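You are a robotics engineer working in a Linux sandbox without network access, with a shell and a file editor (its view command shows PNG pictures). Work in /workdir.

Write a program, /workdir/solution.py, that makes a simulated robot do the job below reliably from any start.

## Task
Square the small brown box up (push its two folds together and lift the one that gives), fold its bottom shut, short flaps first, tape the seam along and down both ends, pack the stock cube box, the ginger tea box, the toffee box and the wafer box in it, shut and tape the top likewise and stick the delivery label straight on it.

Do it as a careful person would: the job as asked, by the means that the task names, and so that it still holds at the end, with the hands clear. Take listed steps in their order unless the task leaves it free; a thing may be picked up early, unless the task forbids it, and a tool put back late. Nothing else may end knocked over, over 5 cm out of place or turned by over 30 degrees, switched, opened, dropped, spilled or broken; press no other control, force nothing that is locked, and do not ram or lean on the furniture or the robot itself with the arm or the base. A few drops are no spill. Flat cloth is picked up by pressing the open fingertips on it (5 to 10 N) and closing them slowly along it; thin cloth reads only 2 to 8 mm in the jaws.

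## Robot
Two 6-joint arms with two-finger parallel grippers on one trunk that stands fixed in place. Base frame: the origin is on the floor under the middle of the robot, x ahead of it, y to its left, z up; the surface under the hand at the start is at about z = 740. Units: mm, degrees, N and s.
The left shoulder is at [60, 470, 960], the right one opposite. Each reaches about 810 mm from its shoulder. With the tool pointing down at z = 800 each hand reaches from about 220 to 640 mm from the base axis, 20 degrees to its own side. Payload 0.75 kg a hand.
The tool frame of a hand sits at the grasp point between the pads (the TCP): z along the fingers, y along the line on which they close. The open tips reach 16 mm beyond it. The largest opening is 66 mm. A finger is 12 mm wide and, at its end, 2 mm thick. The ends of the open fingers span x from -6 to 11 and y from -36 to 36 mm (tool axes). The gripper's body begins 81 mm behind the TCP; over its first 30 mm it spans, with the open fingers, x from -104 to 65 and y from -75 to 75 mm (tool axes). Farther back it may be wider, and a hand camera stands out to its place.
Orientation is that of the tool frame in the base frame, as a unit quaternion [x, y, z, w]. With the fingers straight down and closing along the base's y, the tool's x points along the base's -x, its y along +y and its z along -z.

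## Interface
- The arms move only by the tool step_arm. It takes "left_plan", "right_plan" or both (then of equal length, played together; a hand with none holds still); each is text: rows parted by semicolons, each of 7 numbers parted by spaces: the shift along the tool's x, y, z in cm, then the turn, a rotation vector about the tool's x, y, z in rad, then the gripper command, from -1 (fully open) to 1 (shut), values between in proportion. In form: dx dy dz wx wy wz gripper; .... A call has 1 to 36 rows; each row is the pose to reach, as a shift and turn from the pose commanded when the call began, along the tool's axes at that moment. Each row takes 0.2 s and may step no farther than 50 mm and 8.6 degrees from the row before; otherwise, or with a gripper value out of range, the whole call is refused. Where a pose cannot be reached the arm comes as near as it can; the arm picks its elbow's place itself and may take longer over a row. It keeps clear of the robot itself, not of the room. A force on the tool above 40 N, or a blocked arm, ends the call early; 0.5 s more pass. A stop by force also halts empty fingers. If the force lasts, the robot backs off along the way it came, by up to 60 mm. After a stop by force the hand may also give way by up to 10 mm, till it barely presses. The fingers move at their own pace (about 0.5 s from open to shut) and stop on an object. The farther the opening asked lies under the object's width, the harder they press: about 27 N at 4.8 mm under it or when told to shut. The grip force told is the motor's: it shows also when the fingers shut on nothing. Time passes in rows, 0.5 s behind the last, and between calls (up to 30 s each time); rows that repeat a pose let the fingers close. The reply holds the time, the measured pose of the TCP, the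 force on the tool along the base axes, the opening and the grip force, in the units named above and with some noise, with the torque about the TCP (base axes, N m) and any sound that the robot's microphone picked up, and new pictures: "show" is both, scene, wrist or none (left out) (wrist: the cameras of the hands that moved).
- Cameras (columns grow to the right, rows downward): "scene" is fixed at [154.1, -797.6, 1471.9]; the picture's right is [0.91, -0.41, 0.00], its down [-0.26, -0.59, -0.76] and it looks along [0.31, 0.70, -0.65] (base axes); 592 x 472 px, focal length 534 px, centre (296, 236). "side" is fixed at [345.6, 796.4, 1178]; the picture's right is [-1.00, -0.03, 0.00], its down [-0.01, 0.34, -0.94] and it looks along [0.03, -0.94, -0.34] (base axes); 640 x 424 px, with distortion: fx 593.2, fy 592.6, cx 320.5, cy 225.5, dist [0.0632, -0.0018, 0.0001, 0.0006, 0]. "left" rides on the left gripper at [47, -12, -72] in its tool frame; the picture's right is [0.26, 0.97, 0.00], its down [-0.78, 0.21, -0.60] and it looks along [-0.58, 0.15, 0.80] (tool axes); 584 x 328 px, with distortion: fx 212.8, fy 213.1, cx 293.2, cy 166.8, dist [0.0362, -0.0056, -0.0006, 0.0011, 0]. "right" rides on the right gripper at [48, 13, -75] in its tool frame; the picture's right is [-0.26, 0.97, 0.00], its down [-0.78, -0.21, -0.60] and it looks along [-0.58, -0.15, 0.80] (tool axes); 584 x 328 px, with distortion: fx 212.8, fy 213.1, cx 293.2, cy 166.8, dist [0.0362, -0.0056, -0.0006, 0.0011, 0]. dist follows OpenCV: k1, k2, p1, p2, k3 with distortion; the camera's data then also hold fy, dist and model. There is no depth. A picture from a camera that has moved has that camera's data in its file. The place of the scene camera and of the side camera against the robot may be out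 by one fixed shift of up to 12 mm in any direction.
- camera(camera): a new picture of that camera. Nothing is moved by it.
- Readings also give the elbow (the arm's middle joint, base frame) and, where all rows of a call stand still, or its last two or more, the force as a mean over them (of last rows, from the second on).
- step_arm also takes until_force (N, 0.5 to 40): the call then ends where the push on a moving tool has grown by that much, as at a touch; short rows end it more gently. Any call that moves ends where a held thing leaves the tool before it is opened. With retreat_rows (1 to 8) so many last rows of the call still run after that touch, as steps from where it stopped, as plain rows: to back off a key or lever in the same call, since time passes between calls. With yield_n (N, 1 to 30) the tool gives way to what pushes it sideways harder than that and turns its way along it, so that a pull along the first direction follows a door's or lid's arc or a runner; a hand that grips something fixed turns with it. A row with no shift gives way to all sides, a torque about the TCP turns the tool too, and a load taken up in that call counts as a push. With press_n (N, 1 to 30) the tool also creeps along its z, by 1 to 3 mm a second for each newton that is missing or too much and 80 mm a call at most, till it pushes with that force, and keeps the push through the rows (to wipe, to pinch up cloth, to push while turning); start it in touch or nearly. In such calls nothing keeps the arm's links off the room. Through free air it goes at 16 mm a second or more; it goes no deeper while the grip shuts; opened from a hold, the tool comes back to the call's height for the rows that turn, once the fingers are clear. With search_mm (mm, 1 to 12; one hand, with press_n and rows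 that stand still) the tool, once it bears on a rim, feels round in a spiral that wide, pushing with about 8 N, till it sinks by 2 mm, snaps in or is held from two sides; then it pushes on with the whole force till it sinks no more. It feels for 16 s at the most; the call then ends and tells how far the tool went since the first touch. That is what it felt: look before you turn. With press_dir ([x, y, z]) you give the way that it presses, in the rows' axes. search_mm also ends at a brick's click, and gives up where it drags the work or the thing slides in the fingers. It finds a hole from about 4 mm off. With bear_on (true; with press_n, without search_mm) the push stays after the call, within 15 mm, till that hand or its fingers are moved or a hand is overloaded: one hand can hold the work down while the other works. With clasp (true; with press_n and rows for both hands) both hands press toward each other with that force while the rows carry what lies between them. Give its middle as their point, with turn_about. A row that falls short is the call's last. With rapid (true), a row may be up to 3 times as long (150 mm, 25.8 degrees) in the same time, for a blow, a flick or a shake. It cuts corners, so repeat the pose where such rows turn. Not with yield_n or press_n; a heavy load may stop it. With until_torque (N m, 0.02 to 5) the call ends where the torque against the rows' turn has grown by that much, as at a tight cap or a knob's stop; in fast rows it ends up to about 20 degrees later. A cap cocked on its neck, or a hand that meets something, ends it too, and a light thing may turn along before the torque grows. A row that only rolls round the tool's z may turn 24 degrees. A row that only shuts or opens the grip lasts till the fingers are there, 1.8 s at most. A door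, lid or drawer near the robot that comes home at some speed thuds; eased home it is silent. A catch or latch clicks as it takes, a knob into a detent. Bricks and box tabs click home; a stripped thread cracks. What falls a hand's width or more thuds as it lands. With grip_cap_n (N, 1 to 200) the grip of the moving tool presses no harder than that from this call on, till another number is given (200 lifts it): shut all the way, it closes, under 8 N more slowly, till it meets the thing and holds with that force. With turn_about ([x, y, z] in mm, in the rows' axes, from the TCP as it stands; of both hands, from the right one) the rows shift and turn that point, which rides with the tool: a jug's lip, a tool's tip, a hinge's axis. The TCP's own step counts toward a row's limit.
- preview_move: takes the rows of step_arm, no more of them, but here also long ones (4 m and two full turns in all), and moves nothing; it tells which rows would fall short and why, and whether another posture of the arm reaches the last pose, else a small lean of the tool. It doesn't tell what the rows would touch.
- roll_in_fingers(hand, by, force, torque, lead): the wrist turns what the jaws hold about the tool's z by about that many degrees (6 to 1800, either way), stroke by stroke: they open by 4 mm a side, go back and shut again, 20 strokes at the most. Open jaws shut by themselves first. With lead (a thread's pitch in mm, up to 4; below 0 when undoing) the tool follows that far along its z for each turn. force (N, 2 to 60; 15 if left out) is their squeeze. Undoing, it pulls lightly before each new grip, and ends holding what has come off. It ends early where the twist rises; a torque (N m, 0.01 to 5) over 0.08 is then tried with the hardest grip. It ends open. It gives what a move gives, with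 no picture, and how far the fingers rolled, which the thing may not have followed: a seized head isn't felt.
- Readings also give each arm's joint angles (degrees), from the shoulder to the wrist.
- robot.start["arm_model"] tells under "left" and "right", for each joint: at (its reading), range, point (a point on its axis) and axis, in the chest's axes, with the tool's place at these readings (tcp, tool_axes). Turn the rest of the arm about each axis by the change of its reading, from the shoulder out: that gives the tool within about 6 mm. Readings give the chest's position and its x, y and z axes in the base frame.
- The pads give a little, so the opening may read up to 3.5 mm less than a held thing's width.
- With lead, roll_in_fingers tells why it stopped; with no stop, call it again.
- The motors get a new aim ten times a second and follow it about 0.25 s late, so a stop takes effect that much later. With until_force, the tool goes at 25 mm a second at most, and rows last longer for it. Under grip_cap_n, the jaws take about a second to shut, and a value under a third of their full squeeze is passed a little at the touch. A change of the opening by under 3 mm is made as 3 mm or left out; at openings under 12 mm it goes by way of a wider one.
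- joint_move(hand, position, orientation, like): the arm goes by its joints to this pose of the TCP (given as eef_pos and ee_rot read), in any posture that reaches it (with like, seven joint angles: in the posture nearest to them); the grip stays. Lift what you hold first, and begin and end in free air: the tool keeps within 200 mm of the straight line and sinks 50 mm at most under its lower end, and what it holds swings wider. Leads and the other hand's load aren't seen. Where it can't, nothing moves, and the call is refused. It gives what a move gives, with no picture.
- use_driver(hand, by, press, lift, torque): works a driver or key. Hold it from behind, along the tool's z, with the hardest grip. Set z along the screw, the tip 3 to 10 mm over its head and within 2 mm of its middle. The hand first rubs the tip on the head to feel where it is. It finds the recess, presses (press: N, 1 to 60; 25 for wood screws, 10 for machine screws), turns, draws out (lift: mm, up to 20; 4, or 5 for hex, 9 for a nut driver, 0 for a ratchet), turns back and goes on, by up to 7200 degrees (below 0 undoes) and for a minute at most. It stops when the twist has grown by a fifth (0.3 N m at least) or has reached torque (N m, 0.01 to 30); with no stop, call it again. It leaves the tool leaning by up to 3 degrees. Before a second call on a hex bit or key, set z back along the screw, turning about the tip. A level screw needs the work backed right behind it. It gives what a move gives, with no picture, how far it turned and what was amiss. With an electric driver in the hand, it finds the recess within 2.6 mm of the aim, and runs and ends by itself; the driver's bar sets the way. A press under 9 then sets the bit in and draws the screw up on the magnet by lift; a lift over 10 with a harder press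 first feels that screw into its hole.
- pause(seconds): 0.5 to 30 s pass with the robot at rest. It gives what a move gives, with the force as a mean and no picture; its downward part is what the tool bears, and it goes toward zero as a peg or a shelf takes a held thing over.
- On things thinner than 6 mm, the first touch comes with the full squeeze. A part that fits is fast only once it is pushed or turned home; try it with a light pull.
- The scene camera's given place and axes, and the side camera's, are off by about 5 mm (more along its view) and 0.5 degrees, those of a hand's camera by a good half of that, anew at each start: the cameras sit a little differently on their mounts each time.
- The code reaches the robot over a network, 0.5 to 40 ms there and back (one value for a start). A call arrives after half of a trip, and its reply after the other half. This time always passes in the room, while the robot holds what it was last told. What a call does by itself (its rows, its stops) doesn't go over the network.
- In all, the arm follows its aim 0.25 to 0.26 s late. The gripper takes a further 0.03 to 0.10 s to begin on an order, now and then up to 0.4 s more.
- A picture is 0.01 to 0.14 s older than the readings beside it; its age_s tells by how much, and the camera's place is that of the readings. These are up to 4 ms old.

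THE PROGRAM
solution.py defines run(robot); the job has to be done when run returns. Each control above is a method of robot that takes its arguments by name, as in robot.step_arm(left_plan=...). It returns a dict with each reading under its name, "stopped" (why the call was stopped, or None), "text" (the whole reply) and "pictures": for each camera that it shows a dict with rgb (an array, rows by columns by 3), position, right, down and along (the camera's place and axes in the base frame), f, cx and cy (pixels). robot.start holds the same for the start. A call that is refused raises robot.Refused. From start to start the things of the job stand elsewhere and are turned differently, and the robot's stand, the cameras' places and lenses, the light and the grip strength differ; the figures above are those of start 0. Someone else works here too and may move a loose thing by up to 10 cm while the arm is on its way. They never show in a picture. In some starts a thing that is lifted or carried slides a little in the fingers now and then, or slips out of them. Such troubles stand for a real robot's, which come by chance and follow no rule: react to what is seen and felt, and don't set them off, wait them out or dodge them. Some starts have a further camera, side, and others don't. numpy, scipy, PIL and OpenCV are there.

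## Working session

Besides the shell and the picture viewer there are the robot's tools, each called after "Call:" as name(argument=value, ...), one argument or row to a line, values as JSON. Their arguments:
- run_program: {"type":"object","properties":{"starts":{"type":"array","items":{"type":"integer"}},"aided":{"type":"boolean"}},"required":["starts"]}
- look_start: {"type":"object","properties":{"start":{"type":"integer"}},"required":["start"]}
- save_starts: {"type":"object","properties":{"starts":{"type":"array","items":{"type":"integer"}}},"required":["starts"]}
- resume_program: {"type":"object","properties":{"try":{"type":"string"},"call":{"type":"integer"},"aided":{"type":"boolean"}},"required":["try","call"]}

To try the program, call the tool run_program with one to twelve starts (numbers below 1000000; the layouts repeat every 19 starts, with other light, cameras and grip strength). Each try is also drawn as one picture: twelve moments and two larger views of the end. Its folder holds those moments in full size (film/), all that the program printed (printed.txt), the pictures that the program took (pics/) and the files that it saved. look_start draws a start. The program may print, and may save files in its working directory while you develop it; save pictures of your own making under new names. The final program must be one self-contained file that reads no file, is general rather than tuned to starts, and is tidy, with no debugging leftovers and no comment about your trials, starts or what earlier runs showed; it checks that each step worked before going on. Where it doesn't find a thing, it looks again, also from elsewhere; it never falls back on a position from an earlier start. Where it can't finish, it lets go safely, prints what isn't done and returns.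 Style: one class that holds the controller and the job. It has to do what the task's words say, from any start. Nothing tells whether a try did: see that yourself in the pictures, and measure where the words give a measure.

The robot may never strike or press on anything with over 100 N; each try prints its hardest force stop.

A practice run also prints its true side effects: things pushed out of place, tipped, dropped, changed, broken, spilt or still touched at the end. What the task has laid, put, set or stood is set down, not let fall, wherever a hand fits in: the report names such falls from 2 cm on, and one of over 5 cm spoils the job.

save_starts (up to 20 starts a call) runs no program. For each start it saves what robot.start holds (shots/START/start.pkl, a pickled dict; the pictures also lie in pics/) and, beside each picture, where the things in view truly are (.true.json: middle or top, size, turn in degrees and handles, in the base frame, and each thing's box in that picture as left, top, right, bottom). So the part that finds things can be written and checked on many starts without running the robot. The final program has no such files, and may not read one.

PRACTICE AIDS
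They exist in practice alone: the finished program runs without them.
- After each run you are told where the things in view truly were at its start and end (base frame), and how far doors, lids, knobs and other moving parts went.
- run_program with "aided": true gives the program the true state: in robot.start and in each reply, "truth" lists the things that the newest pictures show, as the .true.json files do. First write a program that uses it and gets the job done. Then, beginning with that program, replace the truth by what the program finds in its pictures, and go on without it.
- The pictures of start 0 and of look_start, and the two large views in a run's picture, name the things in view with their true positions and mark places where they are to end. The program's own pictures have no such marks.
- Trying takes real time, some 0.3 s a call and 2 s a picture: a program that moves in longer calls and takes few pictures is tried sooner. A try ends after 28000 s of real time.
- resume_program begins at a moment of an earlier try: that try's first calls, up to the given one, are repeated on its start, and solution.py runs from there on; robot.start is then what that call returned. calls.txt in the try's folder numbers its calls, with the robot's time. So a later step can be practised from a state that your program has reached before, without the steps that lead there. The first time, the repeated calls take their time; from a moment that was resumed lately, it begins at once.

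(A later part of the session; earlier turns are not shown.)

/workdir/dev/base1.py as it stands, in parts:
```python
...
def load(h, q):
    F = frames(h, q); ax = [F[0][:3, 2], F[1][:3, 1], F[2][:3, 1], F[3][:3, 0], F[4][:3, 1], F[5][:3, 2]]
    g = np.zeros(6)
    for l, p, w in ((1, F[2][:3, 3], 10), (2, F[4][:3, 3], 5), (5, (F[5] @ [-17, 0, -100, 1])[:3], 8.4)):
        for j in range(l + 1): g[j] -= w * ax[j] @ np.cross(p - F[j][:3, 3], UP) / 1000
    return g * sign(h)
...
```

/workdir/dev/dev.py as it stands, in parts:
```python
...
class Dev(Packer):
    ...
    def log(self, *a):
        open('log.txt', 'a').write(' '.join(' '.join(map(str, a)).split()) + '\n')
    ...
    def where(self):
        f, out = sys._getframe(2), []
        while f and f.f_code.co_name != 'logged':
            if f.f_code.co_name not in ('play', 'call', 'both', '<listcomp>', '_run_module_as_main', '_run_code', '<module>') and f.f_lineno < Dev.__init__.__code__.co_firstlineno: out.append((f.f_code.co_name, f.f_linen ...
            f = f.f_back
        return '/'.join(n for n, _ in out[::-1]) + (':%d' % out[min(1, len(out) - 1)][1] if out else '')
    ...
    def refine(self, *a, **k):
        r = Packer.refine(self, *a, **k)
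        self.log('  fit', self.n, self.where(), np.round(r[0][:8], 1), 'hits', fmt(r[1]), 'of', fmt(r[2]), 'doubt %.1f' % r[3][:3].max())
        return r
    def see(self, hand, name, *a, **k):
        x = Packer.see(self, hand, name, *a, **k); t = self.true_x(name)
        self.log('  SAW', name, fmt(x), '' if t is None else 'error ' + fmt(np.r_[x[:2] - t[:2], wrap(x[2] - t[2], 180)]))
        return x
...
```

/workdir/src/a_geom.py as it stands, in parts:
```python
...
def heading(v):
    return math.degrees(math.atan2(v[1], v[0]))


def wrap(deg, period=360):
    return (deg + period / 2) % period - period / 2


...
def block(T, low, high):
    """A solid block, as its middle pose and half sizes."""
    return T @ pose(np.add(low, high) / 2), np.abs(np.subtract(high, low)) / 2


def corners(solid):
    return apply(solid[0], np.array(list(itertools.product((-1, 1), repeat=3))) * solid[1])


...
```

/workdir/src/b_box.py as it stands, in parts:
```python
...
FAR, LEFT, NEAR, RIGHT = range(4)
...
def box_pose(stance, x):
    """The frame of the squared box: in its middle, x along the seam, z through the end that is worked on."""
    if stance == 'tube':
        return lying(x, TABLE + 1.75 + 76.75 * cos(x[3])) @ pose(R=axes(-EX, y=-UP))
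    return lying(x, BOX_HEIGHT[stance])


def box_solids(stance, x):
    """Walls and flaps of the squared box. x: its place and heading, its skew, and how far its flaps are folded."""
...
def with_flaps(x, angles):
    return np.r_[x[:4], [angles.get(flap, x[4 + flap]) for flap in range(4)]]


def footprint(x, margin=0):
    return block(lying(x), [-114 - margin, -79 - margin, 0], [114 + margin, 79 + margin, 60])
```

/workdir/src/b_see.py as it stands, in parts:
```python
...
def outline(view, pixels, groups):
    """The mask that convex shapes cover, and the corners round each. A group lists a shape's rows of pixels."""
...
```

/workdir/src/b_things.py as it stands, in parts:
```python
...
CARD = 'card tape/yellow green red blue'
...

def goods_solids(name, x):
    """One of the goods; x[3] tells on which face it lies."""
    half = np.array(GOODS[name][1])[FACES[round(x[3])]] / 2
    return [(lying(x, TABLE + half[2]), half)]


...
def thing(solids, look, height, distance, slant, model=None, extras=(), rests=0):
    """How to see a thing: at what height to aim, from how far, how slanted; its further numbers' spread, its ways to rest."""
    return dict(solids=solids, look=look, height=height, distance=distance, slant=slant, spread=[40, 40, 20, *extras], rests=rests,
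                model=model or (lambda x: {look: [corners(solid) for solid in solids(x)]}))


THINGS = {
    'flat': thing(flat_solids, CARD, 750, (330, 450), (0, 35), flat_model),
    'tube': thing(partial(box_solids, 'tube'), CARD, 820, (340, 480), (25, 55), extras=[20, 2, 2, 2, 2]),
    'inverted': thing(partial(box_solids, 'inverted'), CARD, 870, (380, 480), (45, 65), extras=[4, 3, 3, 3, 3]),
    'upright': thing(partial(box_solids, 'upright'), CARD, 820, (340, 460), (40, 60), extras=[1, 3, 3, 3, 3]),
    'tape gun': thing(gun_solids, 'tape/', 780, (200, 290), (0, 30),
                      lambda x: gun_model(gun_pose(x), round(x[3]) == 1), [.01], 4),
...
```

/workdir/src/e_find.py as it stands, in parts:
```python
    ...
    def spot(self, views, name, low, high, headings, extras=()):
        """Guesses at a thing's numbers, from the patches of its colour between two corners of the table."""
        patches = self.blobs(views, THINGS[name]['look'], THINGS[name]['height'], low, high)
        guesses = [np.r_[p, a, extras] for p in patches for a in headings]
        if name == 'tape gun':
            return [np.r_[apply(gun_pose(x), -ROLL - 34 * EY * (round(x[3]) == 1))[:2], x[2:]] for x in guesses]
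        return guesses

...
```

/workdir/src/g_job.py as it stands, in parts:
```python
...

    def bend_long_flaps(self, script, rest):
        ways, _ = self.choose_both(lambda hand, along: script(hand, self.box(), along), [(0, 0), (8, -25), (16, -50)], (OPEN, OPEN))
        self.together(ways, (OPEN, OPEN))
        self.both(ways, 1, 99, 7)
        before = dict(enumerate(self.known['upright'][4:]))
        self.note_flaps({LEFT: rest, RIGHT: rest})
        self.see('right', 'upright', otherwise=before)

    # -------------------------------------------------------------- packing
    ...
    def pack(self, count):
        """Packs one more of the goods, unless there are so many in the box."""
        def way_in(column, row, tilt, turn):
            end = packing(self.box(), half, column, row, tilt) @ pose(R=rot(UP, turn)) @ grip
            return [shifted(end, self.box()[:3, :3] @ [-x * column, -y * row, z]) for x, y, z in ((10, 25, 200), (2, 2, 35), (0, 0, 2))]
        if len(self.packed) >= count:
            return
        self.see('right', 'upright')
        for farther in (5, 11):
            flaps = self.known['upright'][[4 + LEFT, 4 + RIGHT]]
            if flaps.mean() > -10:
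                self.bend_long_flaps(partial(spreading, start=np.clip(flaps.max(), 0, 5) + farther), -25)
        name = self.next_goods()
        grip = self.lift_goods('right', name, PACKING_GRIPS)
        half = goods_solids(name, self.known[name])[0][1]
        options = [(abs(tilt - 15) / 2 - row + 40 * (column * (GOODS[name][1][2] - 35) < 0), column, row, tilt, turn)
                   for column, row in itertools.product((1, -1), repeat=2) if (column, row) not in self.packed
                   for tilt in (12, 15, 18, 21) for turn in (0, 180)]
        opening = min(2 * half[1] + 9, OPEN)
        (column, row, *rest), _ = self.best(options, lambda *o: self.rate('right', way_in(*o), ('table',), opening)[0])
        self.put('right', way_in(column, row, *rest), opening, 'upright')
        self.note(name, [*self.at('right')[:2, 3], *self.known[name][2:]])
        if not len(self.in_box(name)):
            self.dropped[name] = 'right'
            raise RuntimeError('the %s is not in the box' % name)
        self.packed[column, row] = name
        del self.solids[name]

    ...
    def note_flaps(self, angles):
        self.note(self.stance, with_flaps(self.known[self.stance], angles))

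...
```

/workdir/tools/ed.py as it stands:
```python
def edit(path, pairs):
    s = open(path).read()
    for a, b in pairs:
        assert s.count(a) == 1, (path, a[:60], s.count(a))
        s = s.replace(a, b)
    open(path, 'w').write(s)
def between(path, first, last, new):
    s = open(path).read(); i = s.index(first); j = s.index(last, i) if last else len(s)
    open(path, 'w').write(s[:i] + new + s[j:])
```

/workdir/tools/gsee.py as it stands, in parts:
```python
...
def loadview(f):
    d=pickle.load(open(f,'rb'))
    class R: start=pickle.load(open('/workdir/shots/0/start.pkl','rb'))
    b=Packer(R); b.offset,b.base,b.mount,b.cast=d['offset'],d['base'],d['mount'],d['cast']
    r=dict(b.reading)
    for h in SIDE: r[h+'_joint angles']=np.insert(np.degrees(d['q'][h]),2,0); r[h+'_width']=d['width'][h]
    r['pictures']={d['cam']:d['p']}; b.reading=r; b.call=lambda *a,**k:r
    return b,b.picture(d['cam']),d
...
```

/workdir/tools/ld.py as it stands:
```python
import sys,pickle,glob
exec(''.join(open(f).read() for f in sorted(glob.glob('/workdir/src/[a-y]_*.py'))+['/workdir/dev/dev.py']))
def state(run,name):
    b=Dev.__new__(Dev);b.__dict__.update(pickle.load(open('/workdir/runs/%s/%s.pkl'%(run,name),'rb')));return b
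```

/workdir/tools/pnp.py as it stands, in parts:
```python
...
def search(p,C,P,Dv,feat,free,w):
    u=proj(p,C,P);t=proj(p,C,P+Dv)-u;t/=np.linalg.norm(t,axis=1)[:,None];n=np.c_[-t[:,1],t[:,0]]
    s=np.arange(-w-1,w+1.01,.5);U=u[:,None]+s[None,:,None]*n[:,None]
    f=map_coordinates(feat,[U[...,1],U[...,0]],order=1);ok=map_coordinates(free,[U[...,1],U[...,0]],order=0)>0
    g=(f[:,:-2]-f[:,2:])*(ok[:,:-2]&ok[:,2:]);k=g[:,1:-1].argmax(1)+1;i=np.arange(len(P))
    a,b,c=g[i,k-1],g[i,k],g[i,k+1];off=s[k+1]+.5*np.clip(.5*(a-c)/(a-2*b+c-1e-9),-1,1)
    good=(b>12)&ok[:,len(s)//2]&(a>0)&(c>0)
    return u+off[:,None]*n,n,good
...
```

```bash
cd /workdir && grep -n "TROUBLE\|MARK" runs/085_start104/log.txt | cut -c1-220; grep -n "TROUBLE\|MARK" runs/085_start113/log.txt | cut -c1-220
```

```text
1:MARK 0 call 0 t=0
39:MARK 1 call 46 t=128
83:MARK 2 call 86 t=238
96:MARK 3 call 97 t=275
194:MARK 4 call 184 t=552
222:MARK 5 call 209 t=640
258:MARK 6 call 241 t=730
313:MARK 7 call 291 t=852
365:MARK 8 call 338 t=966
419:MARK 9 call 386 t=1079
541:TROUBLE 501 shut and tape the top RuntimeError('the tape has gaps') ['seal:2069']
542:MARK T502 call 502 t=1436
621:TROUBLE 581 shut and tape the top RuntimeError('the tape has gaps') ['seal:2069']
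622:MARK T582 call 582 t=1673
719:TROUBLE 676 shut and tape the top RuntimeError('the tape was not cut') ['seal:2067', 'tape:2033']
720:MARK T677 call 677 t=1954
795:TROUBLE 752 shut and tape the top RuntimeError('the tape was not cut') ['seal:2067', 'tape:2033']
796:MARK T753 call 753 t=2194
871:TROUBLE 828 shut and tape the top RuntimeError('the tape was not cut') ['seal:2067', 'tape:2033']
872:MARK T829 call 829 t=2433
877:MARK 10 call 833 t=2443
1:MARK 0 call 0 t=0
38:MARK 1 call 45 t=127
78:MARK 2 call 81 t=213
90:MARK 3 call 91 t=242
190:MARK 4 call 179 t=521
216:MARK 5 call 202 t=598
253:MARK 6 call 235 t=683
306:MARK 7 call 283 t=791
345:MARK 8 call 319 t=868
389:MARK 9 call 359 t=962
631:TROUBLE 572 shut and tape the top RuntimeError('the right hand cannot get at its work') ['seal:2067', 'tape:2008', 'take_gun:1974', 'reach:1052']
632:MARK T573 call 573 t=1436
657:TROUBLE 597 shut and tape the top RuntimeError('a move was stopped in row 3 (right hand): the arm was blocked (hand on something outside); the commanded pose is now the measured one') ['seal:2066', 'shut:1873', 'line
658:MARK T598 call 598 t=1495
690:TROUBLE 628 shut and tape the top RuntimeError('an arm could not follow') ['seal:2066', 'shut:1873', 'line_up:1844', 'slide:1734', 'clasp:1686', 'both:1502', 'move:1016']
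691:MARK T629 call 629 t=1572
745:TROUBLE 683 shut and tape the top RuntimeError('a move is out of reach') ['seal:2067', 'tape:2026', 'roll_on:1993', 'roll:1981', 'move:1010']
746:MARK T684 call 684 t=1740
832:TROUBLE 760 shut and tape the top RuntimeError('the right hand cannot get at its work') ['seal:2067', 'tape:2008', 'take_gun:1974', 'reach:1052']
833:MARK T761 call 761 t=1944
845:MARK 10 call 772 t=1969
```

```bash
cd /workdir && cat > tools/flapsee.py <<'E'
# flapsee.py variant runs...: replays the looks at the upright box
exec(open('/workdir/tools/gsee.py').read().split("if __name__")[0])
def truth_of(d,x):
    fl=[t for t in d['truth'] if 'top flap' in t['name']]
    if len(fl)<4: return None
    P=np.array([t['pivot'] for t in fl]); c=P.mean(0)[:2]; out=np.zeros(8); out[:2]=c; yaws=[]
    for t in fl:
        h=heading(np.array(t['pivot'][:2])-c); k=round(wrap(h-x[2],360)/90)%4; out[4+k]=t['now']; yaws.append(x[2]+wrap(h-90*k-x[2],360))
    out[2]=np.mean(yaws); return out
def cases(runs):
    for run in runs:
        last=None
        for f in sorted(glob.glob('/workdir/runs/%s/[0-9]*.pk'%run)):
            d=pickle.load(open(f,'rb')); w=d['where']
            if d['stance']!='upright' or d['cam']!='right' or not d['truth']: continue
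            p=w.split('/')
            if len(p)<3 or p[-2]!='see' or p[-3] not in ('pack','bend_long_flaps','slide','fold_short_flaps','fold_in','shut','seal','peel','lay_label'): continue
            x=d['known']['upright']; t=truth_of(d,x)
            if t is not None: yield f,p[-3],x,t
def run_one(a):
    f,w,x,t=a; b,v,d=loadview(f); res=[]
    for variant in VARIANTS:
        res.append(variant(b,v,w,x,t))
    return f,w,x,t,res
def guesses_of(b,v,w,x,t):
    area=x[:2]+np.array([[-1],[1]])*130
    g=[x]+b.spot([v],'upright',*area,x[2]+np.arange(-20,21,20),x[3:]); o=None
    if w=='bend_long_flaps': o={LEFT:0,RIGHT:0} if x[5]<-10 else {LEFT:-25,RIGHT:-25}
    if w=='fold_short_flaps': o={k:10 for k in (0,2) if x[4+k]==68}
    if w=='shut': o={RIGHT:45}
    if w=='seal' and x[7]>30: o={LEFT:50,RIGHT:50}
    return g+[with_flaps(a,o) for a in g if o]
def fitwith(b,v,model,g,loosely=False):
    spread=np.array(THINGS['upright']['spread'])
    x=b.search([v],model,g,np.r_[20,20,10,np.where(spread[3:]>(2 if loosely else 10),24,0)])
    x,hits,sought,doubt=b.refine([v],model,x,spread)
    return x,hits.sum(),sought.sum(),doubt[:3].max()
old=lambda x:{CARD:[corners(s) for s in box_solids('upright',x)]}
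new=lambda x:{CARD:[corners(s) for s in box_solids('upright',x)]+[corners(block(box_pose('upright',x),[-110,-75,-50],[110,75,45]))]}
VARIANTS=[lambda b,v,*a:fitwith(b,v,old,guesses_of(b,v,*a)),lambda b,v,*a:fitwith(b,v,new,guesses_of(b,v,*a)),lambda b,v,*a:fitwith(b,v,new,guesses_of(b,v,*a),True)]
if __name__=='__main__':
    import multiprocessing as mp
    cs=list(cases(sys.argv[1:])); print(len(cs))
    with mp.Pool(2) as p: out=p.map(run_one,cs,4)
    pickle.dump(out,open('/tmp/flapsee.pkl','wb'))
E
export OMP_NUM_THREADS=1 OPENBLAS_NUM_THREADS=1; time python3 tools/flapsee.py $(cd runs; ls -d 085_* 084_start84 084_start76)
```

```text
272
real	1m27.532s
user	2m49.907s
sys	0m0.816s
```

```bash
cd /workdir && ./lg 085_start104 386 502 'travel|  fit|^fit' | cut -c1-170
```

```text
386 camera small [371 -128 792] y1 t90
MARK 9 call 386
SAW upright [382 -197 2 0 0 -22 0 7] error [10 8 1]
391 fold_short_flaps/bend_long_flaps:1744 L [378 -59 893] e[0 1 -4] F[4 -4 -2] R [385 -334 897] e[-1 0 -1] F[-4 2 3] w65.8 btf -42 ftf -18 small [372 -144 824] y1 t102 st
SAW upright [381 -197 1 -1 -1 1 1 6] error [8 9 0]
397 slide/clasp:1686 L [319 -94 834] e[0 3 -4] F[-3 4 2] R [322 -300 839] e[-2 -2 -2] F[2 0 3] small [356 -115 792] y1 t90 stock [309 -156 762] y1 t0 ginge [413 -238 767]
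398 clasp/settle:1687 L [320 -97 835] e[1 0 -3] F[-2 5 1] R [321 -297 838] e[-3 0 -3] F[1 0 1] small [355 -118 792] y1 t90 stock [309 -159 762] y1 t0 ginge [414 -241 767]
399 slide/clasp:1688 L [323 -105 833] e[3 4 -5] F[-3 16 2] R [323 -291 837] e[0 -5 -4] F[-2 -13 1] small [356 -125 792] y1 t90 stock [309 -165 762] y0 t0 ginge [414 -248 
400 slide/clasp:1689 L [392 -12 894] e[-1 1 -5] F[-1 1 -1] R [238 -212 896] e[-5 0 -5] F[-1 2 -4] small [410 -95 792] y-36 t90 stock [348 -100 762] y-37 t0 ginge [382 -22
SAW upright [375 -146 -38 0 0 -4 0 6] error [9 6 0]
406 fold_short_flaps/fold:1817 R [275 -67 925] e[0 -1 -1] F[0 0 2]
407 fold_short_flaps/fold:1818 R [321 -101 830] e[3 -2 2] F[2 -1 4] ltf 122 small [411 -90 792] y-38 t90 stock [349 -92 762] y-39 t0 ginge [378 -222 767] y144 t0 toffe [3
408 fold_in/fold_short_flaps:1833 R [328 -109 951] e[-1 -2 -5] F[-1 0 -2] ltf 62 small [409 -90 792] y-38 t90
SAW upright [372 -142 -37 0 0 -11 68 5] error [10 8 1]
412 fold_short_flaps/fold:1817 R [473 -219 924] e[-2 -1 -2] F[0 0 2]
413 fold_short_flaps/fold:1818 R [429 -183 829] e[-3 3 0] F[-3 2 5] rtf 129
414 fold_in/fold_short_flaps:1833 R [418 -178 951] e[-3 -1 -5] F[1 0 -3] rtf 66
SAW upright [372 -144 -37 0 68 -13 68 5] error [10 7 1]
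420 shut/fold_in:1853 R [357 -189 875] e[-1 -2 1] F[2 0 3] w65.5 ltf 64
421 shut/fold_in:1854 R [355 -187 834] e[1 -2 -1] F[5 2 1] w65.8 ltf 92 rtf 100 small [402 -85 792] y-39 t90 stock [340 -86 762] y-40 t0 ginge [368 -217 767] y143 t0 toff
422 shut/fold_in:1855 R [356 -188 833] e[1 -2 0] F[3 0 6] rtf 102
423 shut/fold_in:1856 L [393 -65 935] e[-2 2 -1] F[-3 3 2] ltf 94
424 shut/fold_in:1857 L [358 -120 921] e[-1 -3 19] F[-3 2 11] w65.8 ftf 26
425 shut/fold_in:1858 R [320 -161 950] e[-1 -1 -5] F[0 -1 -2] ltf 84 rtf 83
426 shut/fold_in:1859 L [350 -131 910] e[-1 -4 24] F[-2 0 12] w65.8 ftf 37 ltf 86 rtf 85 ginge [369 -219 767] y143 t0 toffe [292 -148 763] y-40 t0
427 shut/fold_in:1861 L [371 -100 971] e[-1 1 -5] F[-2 0 -2] small [411 -70 792] y-39 t90 stock [349 -72 762] y-39 t0 ginge [378 -203 767] y144 t0 toffe [301 -132 763] y-
428 shut/fold_in:1862 L [342 88 1004] e[0 -1 -2] F[4 -4 0]
SAW upright [372 -124 -38 -1 85 41 85 5] error [9 7 1]
433 shut/fold:1817 R [354 -228 929] e[-1 0 -1] F[1 0 0]
434 shut/fold:1818 R [395 -177 863] e[0 0 9] F[-2 0 14] btf -29
436 seal/shut:1880 L [363 -105 859] e[5 -7 38] F[-2 4 20] ftf 90 ltf 90 rtf 90
437 seal/shut:1881 R [357 -225 950] e[-1 0 -4] F[3 3 0]
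SAW upright [374 -122 -38 -1 90 91 90 88] error [9 8 1]
SAW tape gun [572 -402 19 0] error [12 7 1]
SAW tape gun [568 -400 19 0] error [8 9 1]
446 take_gun/take:1365 R [533 -431 808] e[-2 -1 1] F[0 0 2] w43.8
447 take/settle:1366 R [531 -428 803] e[-4 2 -5] F[-2 0 1] w43.8
449 take_gun/take:1368 R [531 -429 762] e[-4 1 -4] F[-3 -1 5] w43.8
450 take/jaws:1369 R [532 -429 762] e[-3 1 -4] F[-1 0 5] w21.7 g33 red t [561 -405 769] y17 t0
451 tape/take_gun:1973 R [472 -487 827] e[0 0 1] F[-5 2 0] w21.7 red t [507 -471 833] y26 t62
452 tape/take_gun:1973 R [474 -494 883] e[-2 0 -5] F[-1 0 -7] w21.7 red t [510 -480 887] y30 t79
459 tape/roll:1981 R [621 -306 877] e[-3 -2 -4] F[-6 1 -1] w21.7 phi 150 t90 roller [129 -14 19] fk [134 -3 13] box [-2 -12 0]
460 roll_on/roll:1981 R [612 -305 880] e[6 -14 -1] F[11 -4 -7] w22.0 phi 148 t90 roller [124 -15 14] fk [127 -2 12] box [-2 -12 0]
461 roll_on/roll:1981 R [619 -308 889] e[2 -9 -7] F[4 -3 -8] w22.0 phi 156 t90 roller [124 -15 50] fk [126 -2 47] box [-2 -12 0]
462 roll_on/roll:1981 R [624 -306 877] e[-2 0 -4] F[1 0 -2] w22.0 phi 150 t90 roller [132 -15 19] fk [134 -3 18] box [-2 -12 0]
463 roll_on/roll:1981 R [611 -307 881] e[8 -18 1] F[13 -6 -7] w22.0 phi 148 t90 roller [123 -17 17] fk [126 0 16] box [-2 -12 0]
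464 roll_on/roll:1981 R [618 -309 892] e[4 -11 -5] F[4 -3 -7] w22.0 phi 154 t90 roller [124 -15 46] fk [126 -2 48] box [-3 -12 0]
465 roll_on/roll:1981 R [624 -307 876] e[-2 -1 -4] F[1 0 -2] w22.0 phi 150 t90 roller [133 -16 16] fk [134 -2 17] box [-3 -12 0]
466 roll_on/roll:1981 R [606 -302 878] e[5 -14 -3] F[11 -4 -7] w22.0 stock [345 -67 762] y-40 t0 ginge [373 -199 767] y143 t0 toffe [296 -127 763] y-40 t0 wafer [417 -134
467 roll_on/roll:1981 R [611 -303 891] e[5 -13 -6] F[7 -3 -9] w22.4 phi 152 t91 roller [118 -17 38] fk [117 -2 46] box [-9 -12 0]
468 tape/roll:1981 R [529 -231 1034] e[-1 0 -7] F[5 0 -6] w22.0 phi 108 t90 roller [100 -10 72] fk [104 -1 73] box [-9 -12 0]
470 tape/roll:1981 R [458 -176 1041] e[1 -2 13] F[4 0 5] w21.7 phi 96 t91 roller [47 -6 65] fk [55 8 65] box [-9 -12 0]
471 seal/tape:2022 L [432 -80 860] e[5 -9 40] F[-3 2 20]
472 tape/roll:1981 R [340 -85 1041] e[0 -1 14] F[2 1 5] w21.7 phi 97 t91 roller [-103 -7 66] fk [-95 8 65] box [-9 -12 0]
473 tape/roll:1981 R [182 12 1004] e[-2 -1 -4] F[-1 -3 -3] w21.7 phi 50 t93 roller [-138 -14 48] fk [-130 -2 54] box [-9 -12 0]
474 tape/roll:1981 R [143 83 912] e[-3 -1 -3] F[0 -5 -2] w21.7 phi 14 t78 roller [-137 -14 46] fk [-132 -2 53] box [-9 -12 0]
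476 roll_on/roll:1981 R [149 75 904] e[-14 3 -5] F[-6 9 -6] w22.0 stock [348 -70 762] y-39 t0 ginge [378 -202 767] y144 t0 toffe [301 -131 763] y-39 t0 wafer [421 -136 76
477 roll_on/roll:1981 R [159 77 887] e[-9 2 -5] F[-4 4 -7] w22.0 phi 21 t77 roller [-133 -15 1] fk [-123 -1 14] box [-4 -12 0]
478 roll_on/roll:1981 R [141 84 902] e[-1 -3 -6] F[-1 3 -7] w22.0 phi 14 t78 roller [-140 -18 36] fk [-133 -3 48] box [-4 -12 0]
479 roll_on/roll:1981 R [150 74 906] e[-15 4 -2] F[-8 10 -7] w22.8 phi 18 t80 roller [-131 -16 29] fk [-120 0 46] box [-4 -12 0]
480 roll_on/roll:1981 R [157 78 887] e[-12 3 -5] F[-4 3 -7] w22.8 phi 19 t77 roller [-132 -14 7] fk [-120 1 24] box [-4 -12 0]
481 roll_on/roll:1981 R [141 86 903] e[-1 -1 -6] F[0 3 -6] w22.8 phi 13 t79 roller [-140 -14 41] fk [-130 1 59] box [-4 -12 0]
482 roll_on/roll:1981 R [152 71 904] e[-15 4 -4] F[-7 9 -8] w22.8 stock [354 -75 762] y-38 t0 ginge [386 -206 767] y145 t0 toffe [308 -137 763] y-38 t0 wafer [428 -140 76
483 roll_on/roll:1981 R [164 72 891] e[-14 4 -1] F[-6 4 -6] w22.8 phi 20 t78 roller [-124 -14 8] fk [-111 3 26] box [5 -12 0]
484 seal/tape/cut/<genexpr>/roll:1981 R [217 -3 965] e[-5 3 -5] F[-3 6 -6] w22.8 phi 58 t92 roller [-127 -12 -3] fk [-106 0 6] box [5 -12 0]
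> 484 heard: rip, snap
485 tape/roll:1981 R [191 18 1007] e[-1 -1 -8] F[0 0 -8] w22.8 phi 63 t91 roller [-175 -14 34] fk [-152 -2 42] box [5 -12 0]
486 seal/tape:2029 L [448 9 935] e[1 1 -4] F[6 -4 -1] ftf 52 ltf 87 rtf 87
491 put_back/put:1382 R [432 -433 763] e[-2 -3 -3] F[2 -1 -6] w22.0 red t [461 -408 770] y18 t0
492 put/settle:1383 R [432 -431 762] e[-3 -1 -4] F[3 0 -4] w21.7 red t [460 -406 769] y18 t0
493 put_back/put:1384 R [532 -432 764] e[-3 -2 -2] F[-5 0 -3] w21.7 red t [561 -407 770] y18 t1
494 put/jaws:1386 R [534 -433 765] e[-1 -2 -1] F[-2 0 1] w43.8 g0
495 put_back/put:1387 R [531 -433 871] e[-4 -2 -5] F[0 0 -2] w43.8
497 camera small [416 -73 792] y-37 t90
TAPED 1 False
TROUBLE 501 shut and tape the top RuntimeError('the tape has gaps') ['seal:2069']
MARK T502 call 502
```

```bash
cd /workdir && grep -n "def spreading" -A32 src/b_ways.py; grep -E "btf|ftf|SAW upright" runs/085_start104/log.txt | sed -E 's/ t=[0-9]+//; s/\| (stock|ginge|toffe|wafer).*//' | cut -c1-200 | sed -n 1,200p | awk '/pack|SAW upright/' | head -20
```

```text
190:def spreading(hand, B, along, start):
191-    """An open hand hooks over a long flap that leans inward by start at most, and bends it outward."""
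192-    inward = -SIDE[hand] * EY
193-    return [B @ tip(apply(hinge(2 - SIDE[hand], a), [0, 0, 77]) + along * EX + 14 * lean(inward, 68) + 6 * lean(inward, 158) + z * UP,
194-                    axes(lean(inward, 50), x=-UP))
195-            for a, z in ((start, 40), (start, 4), (start - 5, -6), (-20, -6), (-40, -4), (-58, -3), (-35, 5), (-20, 50))]
196-
197-
198-def raising(hand, B, along, start):
199-    """An open hand pushes a long flap that leans outward by start nearly upright: farther, it would bar the short ones."""
200-    R = axes(lean(-SIDE[hand] * EY, 70 - abs(along) / 2), x=-UP)
201-    return [B @ tip(apply(hinge(2 - SIDE[hand], a), [-away, 0, 55]) + along * EX, R)
202-            for a, away in ((start - 5, 30), (start, 4), (-8, 4), (9, 4), (-12, 35))]
203-
204-
205-def packing(B, half, column, row, tilt):
206-    """The pose of one of the goods as it touches the box's floor, tipped on its inner edge."""
207-    edge = pose([52.5 * column, row * (68 - 2 * half[1]), -45], rot(EX, row * tilt))
208-    return B @ edge @ pose([0, row * half[1], half[2]])
209-
210-
211-def label_grip(turn, side, slant):
212-    """The pinch on the label's free end, in the label's frame. Once pinched, that end lies along the fingers: slant 90."""
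213-    return tip([-43, 0, 0], rot(UP, turn) @ axes(lean(EX, slant), y=side * UP))
214-
215-
216-def peeling(L, grip):
217-    return [L @ shifted(grip, d) for d in ([-45, 0, 2], [0, 0, 0], [-15, 0, 12], [-50, 0, 30], [-110, 0, 70], [-110, 0, 120])]
218-
219-
220-def laying(L, grip):
221-    """The drooping label is drawn backward onto its place; then the open fingers rise and leave it."""
222-    def at(x, z, pitch):
SAW upright [381 -230 -1 -1 -1 0 0 1] error [10 8 1]
214 pack/bend_long_flaps/move:1744 | L [383 -130 976] e[-0 1 -2] F[-5 7 -1] w66.1 | R [378 -329 975] e[-1 -0 -4] F[-1 0 -3] w65.8 | btf -26 ftf -22
SAW upright [380 -228 -2 -1 0 -4 0 3] error [9 9 1]
219 pack/bend_long_flaps/move:1744 | L [358 -126 970] e[0 1 -2] F[-4 7 -0] w66.1 | R [350 -329 969] e[-1 -1 -4] F[-0 -0 -3] w65.8 | ftf -24 | small [374 -156 792] y-3 t90
SAW upright [380 -224 -2 -1 -1 -7 -0 4] error [10 9 1]
SAW upright [381 -219 -1 0 -1 -18 -1 5] error [10 9 1]
249 pack/bend_long_flaps/move:1744 | L [382 -120 977] e[-1 0 -2] F[-5 6 -1] w66.1 | R [379 -317 974] e[0 -0 -5] F[-0 0 -3] w66.1 | btf -28 | small [373 -148 792] y-2 t90
SAW upright [381 -216 -1 -1 -1 -18 -0 6] error [10 9 1]
254 pack/bend_long_flaps/move:1744 | L [383 -114 971] e[1 1 -2] F[-4 7 -1] w66.1 | R [378 -317 968] e[-1 -1 -4] F[0 0 -2] w66.1 | ftf -26 
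SAW upright [380 -215 -1 -1 -0 -19 0 6] error [9 9 1]
SAW upright [380 -215 -1 -0 -0 -20 0 7] error [9 9 1]
SAW upright [380 -213 -1 -1 0 -21 1 8] error [9 8 1]
301 pack/bend_long_flaps/move:1744 | L [381 -111 971] e[-0 2 -2] F[-4 6 -1] w66.1 | R [378 -314 967] e[-0 -1 -5] F[0 -0 -2] w66.1 | btf -29 | small [373 -142 792] y-1 t90 
SAW upright [381 -208 -1 -1 0 -20 0 8] error [10 10 0]
SAW upright [380 -208 0 0 -1 -22 1 7] error [10 7 1]
345 pack/bend_long_flaps/move:1744 | L [380 -108 976] e[0 2 -3] F[-5 6 -0] w66.1 | R [379 -307 974] e[-1 -0 -5] F[0 0 -3] w66.1 | ftf -28
SAW upright [379 -207 -0 -0 0 -20 1 7] error [9 8 1]
SAW upright [379 -206 -0 -1 0 -20 1 8] error [9 9 1]
383 pack/put/move:1384 | R [416 -172 788] e[-3 0 1] F[-4 -6 8] w52.5 | ftf -30 
384 pack/put/jaws:1386 | R [416 -172 785] e[-3 0 -2] F[-2 -2 2] w63.3 g0 | ftf -28 
```

```bash
cd /workdir && cat > /tmp/fs.py <<'E'
import pickle,numpy as np,collections,sys
out=pickle.load(open('/tmp/flapsee.pkl','rb'))
f_=lambda v:'['+' '.join('%.0f'%a for a in v)+']'
by=collections.defaultdict(list)
for f,w,x,t,res in out: by[w].append((f,x,t,res))
for w,L in by.items():
    print(w,len(L))
    for k in range(len(L[0][3])):
        e=np.array([r[k][0]-t for f,x,t,r in L]); h=np.array([r[k][1]/r[k][2] for f,x,t,r in L])
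        print('   v%d'%k,'flap err median',f_(np.median(abs(e[:,4:]),0)),'n>12',(abs(e[:,4:])>12).sum(0),'hit %.2f min %.2f'%(h.mean(),h.min()))
for w in sys.argv[1:]:
    for f,x,t,res in by[w]:
        if any((abs(r[0]-t)[4:]>12).any() for r in res[1:]): print(f[14:-3],'prior',f_(x[4:]),'true',f_(t[4:]),*[f_(r[0][4:])+' %d/%d'%r[1:3] for r in res])
E
python3 /tmp/fs.py bend_long_flaps
```

```text
pack 77
   v0 flap err median [1 8 1 26] n>12 [ 0 24  3 54] hit 0.57 min 0.13
   v1 flap err median [1 8 1 26] n>12 [ 0 23  3 54] hit 0.71 min 0.27
   v2 flap err median [1 4 1 18] n>12 [ 0  6  3 40] hit 0.81 min 0.27
bend_long_flaps 74
   v0 flap err median [1 20 1 30] n>12 [ 0 60  0 62] hit 0.77 min 0.57
   v1 flap err median [1 3 1 2] n>12 [0 5 0 5] hit 0.83 min 0.66
   v2 flap err median [1 3 1 2] n>12 [0 2 0 7] hit 0.84 min 0.68
seal 23
   v0 flap err median [3 4 3 32] n>12 [ 1  5  5 16] hit 0.78 min 0.21
   v1 flap err median [3 4 3 32] n>12 [ 1  5  5 16] hit 0.79 min 0.22
   v2 flap err median [2 4 3 32] n>12 [ 1  6  5 16] hit 0.80 min 0.30
slide 68
   v0 flap err median [2 3 3 34] n>12 [ 0  2 27 58] hit 0.84 min 0.58
   v1 flap err median [2 3 3 34] n>12 [ 0  2 27 58] hit 0.83 min 0.50
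   v2 flap err median [2 3 3 33] n>12 [ 2  2 25 54] hit 0.85 min 0.50
fold_short_flaps 18
   v0 flap err median [2 3 6 8] n>12 [0 0 4 8] hit 0.85 min 0.62
   v1 flap err median [2 2 6 8] n>12 [0 0 4 8] hit 0.84 min 0.62
   v2 flap err median [2 2 6 7] n>12 [0 0 3 7] hit 0.86 min 0.62
fold_in 7
   v0 flap err median [1 2 1 2] n>12 [0 0 0 2] hit 0.83 min 0.76
   v1 flap err median [1 2 1 2] n>12 [0 0 0 2] hit 0.84 min 0.77
   v2 flap err median [1 2 1 2] n>12 [0 0 0 1] hit 0.85 min 0.78
lay_label 5
   v0 flap err median [0 1 0 1] n>12 [0 0 0 0] hit 0.93 min 0.88
   v1 flap err median [0 1 0 1] n>12 [0 0 0 0] hit 0.93 min 0.88
   v2 flap err median [0 1 0 1] n>12 [0 0 0 0] hit 0.93 min 0.88
084_start76/367 prior [4 5 -0 5] true [0 -11 -0 -8] [5 -1 1 5] 102/110 [5 -1 1 5] 104/117 [5 -1 1 5] 104/117
084_start84/232 prior [0 -25 0 -25] true [-0 6 -0 -4] [2 9 3 -4] 105/152 [2 9 3 -3] 109/123 [1 9 4 -26] 105/132
084_start84/234 prior [0 -25 0 -25] true [-0 6 -0 -4] [1 9 0 -2] 96/120 [1 -25 0 -26] 76/111 [1 9 0 -26] 92/107
084_start84/237 prior [0 -25 0 -25] true [-0 6 -0 -4] [1 8 1 -2] 106/142 [1 8 1 -2] 104/111 [1 8 1 -16] 103/123
084_start84/240 prior [0 -25 0 -25] true [-0 6 -0 -4] [1 9 2 -1] 96/107 [1 -25 2 -25] 71/107 [1 9 2 -25] 91/110
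085_start105/335 prior [1 5 5 5] true [0 -12 0 -6] [-0 2 4 2] 86/112 [0 2 4 2] 87/115 [0 2 4 2] 87/115
085_start109/340 prior [-2 5 2 5] true [0 -12 -0 -5] [-1 3 3 3] 93/111 [-2 3 3 4] 97/115 [-2 3 3 4] 97/115
085_start113/366 prior [0 5 0 5] true [0 0 -1 -33] [-0 2 2 6] 105/120 [-0 2 2 6] 104/120 [-0 2 2 6] 104/120
085_start96/421 prior [3 5 2 5] true [0 9 0 -28] [3 13 3 4] 93/102 [3 13 3 4] 96/105 [3 13 3 4] 96/105
085_start97/460 prior [0 5 4 5] true [0 -13 0 -6] [-1 -0 2 3] 86/109 [-1 -0 3 3] 89/107 [-1 -5 3 3] 88/107
```

```bash
cd /workdir && cat > /tmp/rs.py <<'E'
import re,glob
for f in sorted(glob.glob('runs/08[145]_*/log.txt')+glob.glob('runs/079_*/log.txt')):
    ang={}; saw=''
    for l in open(f):
        if l.startswith('SAW upright'): saw=l.strip()[12:]
        new={k:int(v) for k,v in re.findall(r'\b([bf]tf) (-?\d+)',l)}
        if 'fold_short_flaps/bend_long_flaps/move' in l:
            print(f[5:-8],l.split()[0],saw,'before',ang,'after',new,re.findall(r'small.{0,30}t\d+',l))
        ang.update(new)
E
python3 /tmp/rs.py | sed 's/-0 /0 /g'
```

```text
079_start21 521 [380 -234 -3 -1 -1 -21 2 -24] error [4 5 0] before {'ftf': -19, 'btf': -24} after {'btf': -6, 'ftf': -10} []
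079_start25 484 [380 -227 -3 -1 1 -12 2 -26] error [13 2 -0] before {'ftf': -16, 'btf': -25} after {'btf': -9, 'ftf': -8} ['small [371 -150 792] y-3 t90']
079_start28 368 [385 -227 -2 0 -1 -16 1 -26] error [8 9 0] before {'btf': -25, 'ftf': -20} after {'btf': -7, 'ftf': -10} ['small [379 -156 792] y-2 t90']
079_start38 365 [375 -230 -1 0 3 -14 1 -27] error [-3 -3 -1] before {'btf': -26, 'ftf': -22} after {'btf': -10, 'ftf': -10} []
079_start42 345 [379 -197 0 0 2 -12 1 -27] error [9 4 1] before {'ftf': -20, 'btf': -26} after {'btf': -9, 'ftf': -8} []
079_start50 392 [376 -216 -2 0 2 -13 3 -26] error [3 9 1] before {'btf': -25, 'ftf': -19} after {'btf': -7, 'ftf': -8} []
079_start52 387 [374 -211 -7 0 0 -19 1 -27] error [0 4 -0] before {'btf': -25, 'ftf': -20} after {'btf': -6, 'ftf': -8} ['small [384 -136 792] y-7 t90']
079_start53 441 [383 -230 -2 0 3 -14 5 -23] error [8 7 -0] before {'btf': -26, 'ftf': -21} after {'btf': -10, 'ftf': -12} ['small [378 -158 792] y-3 t90']
079_start54 474 [409 -229 5 0 3 -17 8 -26] error [-8 0 0] before {'btf': -25, 'ftf': -23} after {'btf': -9, 'ftf': -12} []
081_start58 334 [375 -233 -2 -1 2 -19 3 -25] error [1 -2 0] before {'btf': -25, 'ftf': -21} after {'btf': -6, 'ftf': -9} []
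081_start59 393 [382 -228 -2 0 -1 -22 2 -27] error [6 5 0] before {'ftf': -22, 'btf': -26} after {'btf': -5, 'ftf': -10} []
081_start62 363 [363 -213 -3 0 1 -21 1 -27] error [1 6 0] before {'btf': -25, 'ftf': -22} after {'btf': -6, 'ftf': -11} []
081_start64 427 [371 -228 4 0 4 -12 2 -21] error [-2 6 0] before {'btf': -26, 'ftf': -20} after {'btf': -11, 'ftf': -9} []
081_start65 364 [384 -215 -1 0 1 -15 1 -26] error [0 4 0] before {'btf': -25, 'ftf': -21} after {'btf': -8, 'ftf': -10} []
081_start67 335 [373 -216 -2 0 1 -19 2 -27] error [0 3 -0] before {'btf': -25, 'ftf': -21} after {'btf': -8, 'ftf': -8} []
081_start70 388 [384 -237 -2 0 3 -8 1 -27] error [0 2 1] before {'ftf': -16, 'btf': -27} after {'btf': -12, 'ftf': -4} []
081_start73 391 [404 -234 5 0 4 -22 -2 -24] error [-6 -4 -0] before {'ftf': -23, 'btf': -25} after {'btf': -12, 'ftf': -8} []
081_start74 382 [379 -232 -2 0 1 -17 1 -27] error [-3 -4 -1] before {'btf': -25, 'ftf': -22} after {'btf': -10, 'ftf': -6} []
081_start75 332 [380 -228 -2 0 -1 -21 0 -26] error [6 3 0] before {'btf': -25, 'ftf': -21} after {'btf': -8, 'ftf': -8} []
084_start76 365 [372 -231 -1 0 4 -10 0 -21] error [-3 -2 -0] before {'btf': -25, 'ftf': -22} after {'btf': -8, 'ftf': -11} []
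084_start78 496 [383 -229 -2 -1 1 -14 1 -26] error [6 5 -0] before {'btf': -24, 'ftf': -19} after {'btf': -5, 'ftf': -10} []
084_start80 427 [376 -198 -1 0 2 -17 2 -27] error [9 5 0] before {'btf': -25, 'ftf': -22} after {'btf': -6, 'ftf': -10} []
084_start82 382 [382 -230 -4 -1 1 -17 2 -27] error [13 0 -1] before {'ftf': -20, 'btf': -26} after {'btf': -8, 'ftf': -8} []
084_start87 402 [363 -196 -10 -1 1 -17 1 -24] error [5 -3 -0] before {'btf': -24, 'ftf': -21} after {'btf': -6, 'ftf': -12} []
084_start88 331 [375 -215 -1 0 2 -14 1 -27] error [4 7 1] before {'ftf': -21, 'btf': -26} after {'btf': -10, 'ftf': -9} []
084_start89 391 [371 -243 2 0 3 -8 1 -26] error [-1 3 0] before {'ftf': -18, 'btf': -26} after {'btf': -11, 'ftf': -7} []
084_start90 498 [372 -209 -7 -1 -1 -20 2 -25] error [1 3 0] before {'btf': -24, 'ftf': -18} after {'btf': -6, 'ftf': -7} []
084_start91 459 [387 -230 -1 0 0 -17 2 -25] error [4 9 0] before {'btf': -25, 'ftf': -20} after {'btf': -6, 'ftf': -12} ['small [385 -161 792] y-1 t90']
084_start92 380 [405 -233 5 0 5 -19 1 -25] error [-6 -3 0] before {'btf': -25, 'ftf': -24} after {'btf': -10, 'ftf': -8} []
085_start100 375 [364 -211 -3 -1 0 -26 2 -28] error [1 6 0] before {'btf': -27, 'ftf': -27} after {'btf': -5, 'ftf': -11} []
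085_start104 391 [382 -197 2 0 0 -22 0 7] error [10 8 1] before {'btf': -53, 'ftf': -28} after {'btf': -42, 'ftf': -18} ['small [372 -144 824] y1 t102']
085_start105 333 [368 -213 -7 0 1 -25 5 -27] error [3 5 -0] before {'btf': -25, 'ftf': -25} after {'btf': -6, 'ftf': -12} []
085_start109 338 [369 -215 -10 -1 -2 -28 2 -26] error [2 3 0] before {'ftf': -25, 'btf': -25} after {'btf': -5, 'ftf': -12} []
085_start113 364 [384 -215 -3 0 0 -24 0 3] error [5 6 -0] before {'btf': -65, 'ftf': -27} after {'btf': -50, 'ftf': 0} ['small [459 -134 814] y-13 t99']
085_start96 419 [380 -214 0 0 3 -14 2 3] error [0 -4 -1] before {'btf': -54, 'ftf': -18} after {'btf': -42, 'ftf': 10} ['small [382 -113 820] y7 t101']
085_start97 458 [379 -220 -2 0 0 -25 4 -29] error [5 6 -0] before {'ftf': -26, 'btf': -26} after {'btf': -6, 'ftf': -13} []
```

```bash
cd /workdir && python3 - <<'E'
import sys; sys.path.insert(0,'tools')
from ed import *
edit('src/b_things.py',[("""    'upright': thing(partial(box_solids, 'upright'), CARD, 820, (340, 460), (40, 60), extras=[1, 3, 3, 3, 3]),
""","""    'upright': thing(partial(box_solids, 'upright'), CARD, 820, (340, 460), (40, 60), upright_model, [1, 3, 3, 3, 3]),
"""),("""def goods_solids(name, x):""",'''def upright_model(x):
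    """The upright box with its floor."""
    return {CARD: [corners(solid) for solid in (*box_solids('upright', x), footprint(x, -4))]}


def goods_solids(name, x):''')])
edit('src/g_job.py',[("""        before = dict(enumerate(self.known['upright'][4:]))
        self.note_flaps({LEFT: rest, RIGHT: rest})
        self.see('right', 'upright', otherwise=before)
""","""        before = self.known['upright'][4 + LEFT]
        self.note_flaps({LEFT: rest, RIGHT: rest})
        self.see('right', 'upright', otherwise={LEFT: before})
"""),("""    def bend_long_flaps(self, script, rest):
""",'''    def bend_long_flaps(self, script, rest):
        """Bends both long flaps so that they rest at some angle. Only the left one shows in the box's outline."""
'''),("""            flaps = self.known['upright'][[4 + LEFT, 4 + RIGHT]]
            if flaps.mean() > -10:
                self.bend_long_flaps(partial(spreading, start=np.clip(flaps.max(), 0, 5) + farther), -25)
""","""            angle = self.known['upright'][4 + LEFT]
            if angle > -6:
                self.bend_long_flaps(partial(spreading, start=np.clip(angle, 0, 5) + farther), -25)
""")])
edit('tools/flapsee.py',[("o={LEFT:0,RIGHT:0} if x[5]<-10 else {LEFT:-25,RIGHT:-25}","o={LEFT:0} if x[5]<-10 else {LEFT:-25}"),("new=lambda x:{CARD:[corners(s) for s in box_solids('upright',x)]+[corners(block(box_pose('upright',x),[-110,-75,-50],[110,75,45]))]}","new=upright_model")])
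E
export OMP_NUM_THREADS=1 OPENBLAS_NUM_THREADS=1; time python3 tools/flapsee.py $(cd runs; ls -d 084_* 081_*); python3 /tmp/fs.py bend_long_flaps pack | cut -c1-170 | head -70
```

```text
347
bend_long_flaps 46
   v0 flap err median [1 5 1 8] n>12 [ 0  1  0 11] hit 0.71 min 0.49
   v1 flap err median [1 5 2 8] n>12 [ 0  1  0 11] hit 0.84 min 0.74
   v2 flap err median [1 5 2 8] n>12 [ 0  1  0 11] hit 0.84 min 0.74
pack 124
   v0 flap err median [1 3 1 1] n>12 [ 0 15  0 14] hit 0.54 min 0.11
   v1 flap err median [1 3 1 1] n>12 [ 0 15  0 14] hit 0.72 min 0.16
   v2 flap err median [1 3 1 1] n>12 [ 1  0  3 10] hit 0.76 min 0.24
seal 22
   v0 flap err median [1 4 1 1] n>12 [0 0 0 0] hit 0.79 min 0.68
   v1 flap err median [1 4 1 1] n>12 [0 0 0 0] hit 0.84 min 0.72
   v2 flap err median [1 4 1 1] n>12 [0 0 0 0] hit 0.84 min 0.72
slide 43
   v0 flap err median [1 4 1 9] n>12 [ 0  0  0 11] hit 0.90 min 0.75
   v1 flap err median [1 3 2 9] n>12 [ 0  0  0 11] hit 0.90 min 0.75
   v2 flap err median [1 3 2 9] n>12 [ 0  0  0 11] hit 0.90 min 0.75
fold_short_flaps 40
   v0 flap err median [3 3 7 6] n>12 [0 0 0 6] hit 0.87 min 0.80
   v1 flap err median [3 3 7 6] n>12 [0 0 0 6] hit 0.87 min 0.79
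   v2 flap err median [3 3 7 5] n>12 [0 0 0 6] hit 0.87 min 0.79
fold_in 20
   v0 flap err median [0 3 1 2] n>12 [0 0 0 1] hit 0.84 min 0.74
   v1 flap err median [0 3 1 2] n>12 [0 0 0 1] hit 0.86 min 0.74
   v2 flap err median [0 3 1 2] n>12 [0 0 0 0] hit 0.87 min 0.78
lay_label 50
   v0 flap err median [0 1 0 2] n>12 [0 0 0 0] hit nan min nan
   v1 flap err median [0 1 0 2] n>12 [0 0 0 0] hit nan min nan
   v2 flap err median [0 1 0 2] n>12 [0 0 0 0] hit nan min nan
peel 2
   v0 flap err median [1 1 0 1] n>12 [0 0 0 0] hit 0.91 min 0.86
   v1 flap err median [1 1 0 1] n>12 [0 0 0 0] hit 0.90 min 0.85
   v2 flap err median [1 1 0 1] n>12 [0 0 0 0] hit 0.90 min 0.85
081_start64/429 prior [4 5 2 5] true [0 -9 0 -11] [2 -3 3 4] 105/113 [2 -3 3 4] 106/121 [2 -3 3 4] 106/121
081_start70/390 prior [3 5 1 5] true [-0 -4 0 -12] [2 1 1 5] 101/109 [2 1 1 5] 104/115 [2 1 1 5] 104/115
081_start73/393 prior [4 5 -2 5] true [0 -8 -0 -12] [3 -4 1 4] 77/94 [3 -4 2 4] 79/92 [3 -4 2 4] 79/92
084_start76/367 prior [4 5 -0 5] true [0 -11 -0 -8] [5 -1 1 5] 102/110 [5 -1 2 5] 107/119 [5 -1 2 5] 107/119
084_start84/232 prior [0 -25 0 -25] true [-0 6 -0 -4] [1 9 4 -26] 103/198 [1 9 4 -26] 109/137 [1 9 4 -26] 108/135
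084_start84/234 prior [0 -25 0 -25] true [-0 6 -0 -4] [1 9 0 -26] 92/161 [1 8 0 -26] 91/106 [1 9 0 -26] 90/105
084_start84/237 prior [0 -25 0 -25] true [-0 6 -0 -4] [1 8 0 -16] 103/178 [1 8 1 -16] 104/126 [1 8 1 -16] 106/126
084_start84/240 prior [0 -25 0 -25] true [-0 6 -0 -4] [1 9 2 -25] 91/143 [0 9 3 -25] 95/120 [1 9 2 -25] 93/111
084_start87/404 prior [1 5 1 5] true [0 -12 -0 -6] [1 3 1 3] 74/95 [1 3 1 3] 78/97 [1 3 1 3] 78/97
084_start88/333 prior [2 5 1 5] true [0 -9 0 -10] [2 -1 1 4] 97/112 [2 -1 1 4] 101/119 [2 -1 1 4] 101/119
084_start89/393 prior [3 5 1 5] true [-0 -7 0 -11] [3 -1 2 5] 93/101 [2 -1 2 4] 97/108 [2 -1 2 4] 97/108
084_start92/382 prior [5 5 1 5] true [0 -8 -0 -10] [3 -3 2 4] 85/105 [3 -3 2 4] 83/100 [3 -3 2 4] 83/100
081_start68/266 prior [0 0 0 0] true [0 -0 1 1] [0 -0 -3 -1] 23/133 [-3 -0 -7 -3] 26/99 [-37 -0 -8 0] 26/100
081_start68/276 prior [0 0 0 0] true [0 -0 1 1] [1 1 2 1] 15/133 [-1 -2 0 -1] 16/101 [0 -5 -16 -3] 40/95
081_start68/289 prior [0 0 0 0] true [0 -0 1 1] [-1 -3 0 0] 33/142 [-1 -3 0 -0] 33/107 [-1 -3 -28 0] 35/107
081_start68/292 prior [0 0 0 0] true [0 -0 1 1] [0 -2 0 -0] 34/133 [0 -2 0 -1] 32/102 [-1 -3 -23 1] 27/111
084_start84/245 prior [0 -25 0 -25] true [-0 6 -0 -4] [2 -25 1 -24] 68/206 [1 -25 -0 -23] 71/123 [2 9 1 -22] 85/112
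084_start84/247 prior [0 -25 0 -25] true [-0 6 -0 -4] [1 -25 0 -20] 67/169 [1 -25 -0 -19] 75/102 [1 8 -0 -20] 93/101
084_start84/250 prior [0 -25 0 -25] true [-0 6 -0 -4] [-1 -25 0 -26] 39/140 [0 -24 1 -25] 34/103 [-1 7 -0 3] 79/119
084_start84/253 prior [0 -25 0 -25] true [-0 6 -0 -4] [0 -25 0 -24] 37/142 [0 -25 0 -23] 44/129 [0 8 3 -4] 95/113
084_start84/258 prior [0 -25 0 -25] true [-0 6 -0 -4] [3 -25 0 -23] 44/194 [3 -25 1 -20] 60/124 [1 9 -0 -8] 93/103
084_start84/260 prior [0 -25 0 -25] true [-0 6 -0 -4] [1 -25 0 -24] 68/158 [-0 -25 1 -22] 81/123 [-0 9 1 -22] 101/118
084_start84/263 prior [0 -25 0 -25] true [-0 6 -0 -4] [1 -25 0 -23] 83/196 [1 -25 0 -23] 84/138 [0 9 1 -23] 109/135
084_start84/266 prior [0 -25 0 -25] true [-0 6 -0 -4] [1 -25 0 -25] 74/152 [1 -25 0 -26] 76/115 [1 9 0 -26] 94/115
084_start84/271 prior [0 -25 0 -25] true [-0 6 -0 -4] [-1 -25 -0 -13] 76/165 [-1 -25 -0 -12] 79/117 [-1 8 1 23] 104/111
084_start84/273 prior [0 -25 0 -25] true [-0 6 -0 -4] [1 -25 -1 -27] 35/159 [1 -25 0 -28] 72/116 [1 9 0 -27] 90/110
084_start84/276 prior [0 -25 0 -25] true [-0 6 -0 -4] [1 -25 1 -27] 77/175 [1 -25 1 -26] 77/124 [1 9 1 -26] 97/117
084_start84/284 prior [0 -25 0 -25] true [-0 6 -0 -4] [-1 -25 0 -25] 38/148 [-0 -25 -0 -24] 58/116 [-1 7 1 -3] 95/108
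084_start84/286 prior [0 -25 0 -25] true [-0 6 -0 -4] [-1 -25 0 -21] 40/154 [-1 -25 -0 -18] 41/105 [-1 7 1 2] 78/90
084_start84/289 prior [0 -25 0 -25] true [-0 6 -0 -4] [1 -25 0 -21] 77/162 [1 -25 1 -21] 84/122 [0 9 1 -22] 97/120
084_start84/292 prior [0 -25 0 -25] true [-0 6 -0 -4] [1 -25 0 -27] 79/154 [1 -25 1 -27] 84/125 [1 9 1 -27] 101/120
real	1m44.308s
user	3m22.539s
sys	0m1.083s
/tmp/fs.py:9: RuntimeWarning: invalid value encountered in scalar divide
  e=np.array([r[k][0]-t for f,x,t,r in L]); h=np.array([r[k][1]/r[k][2] for f,x,t,r in L])
```

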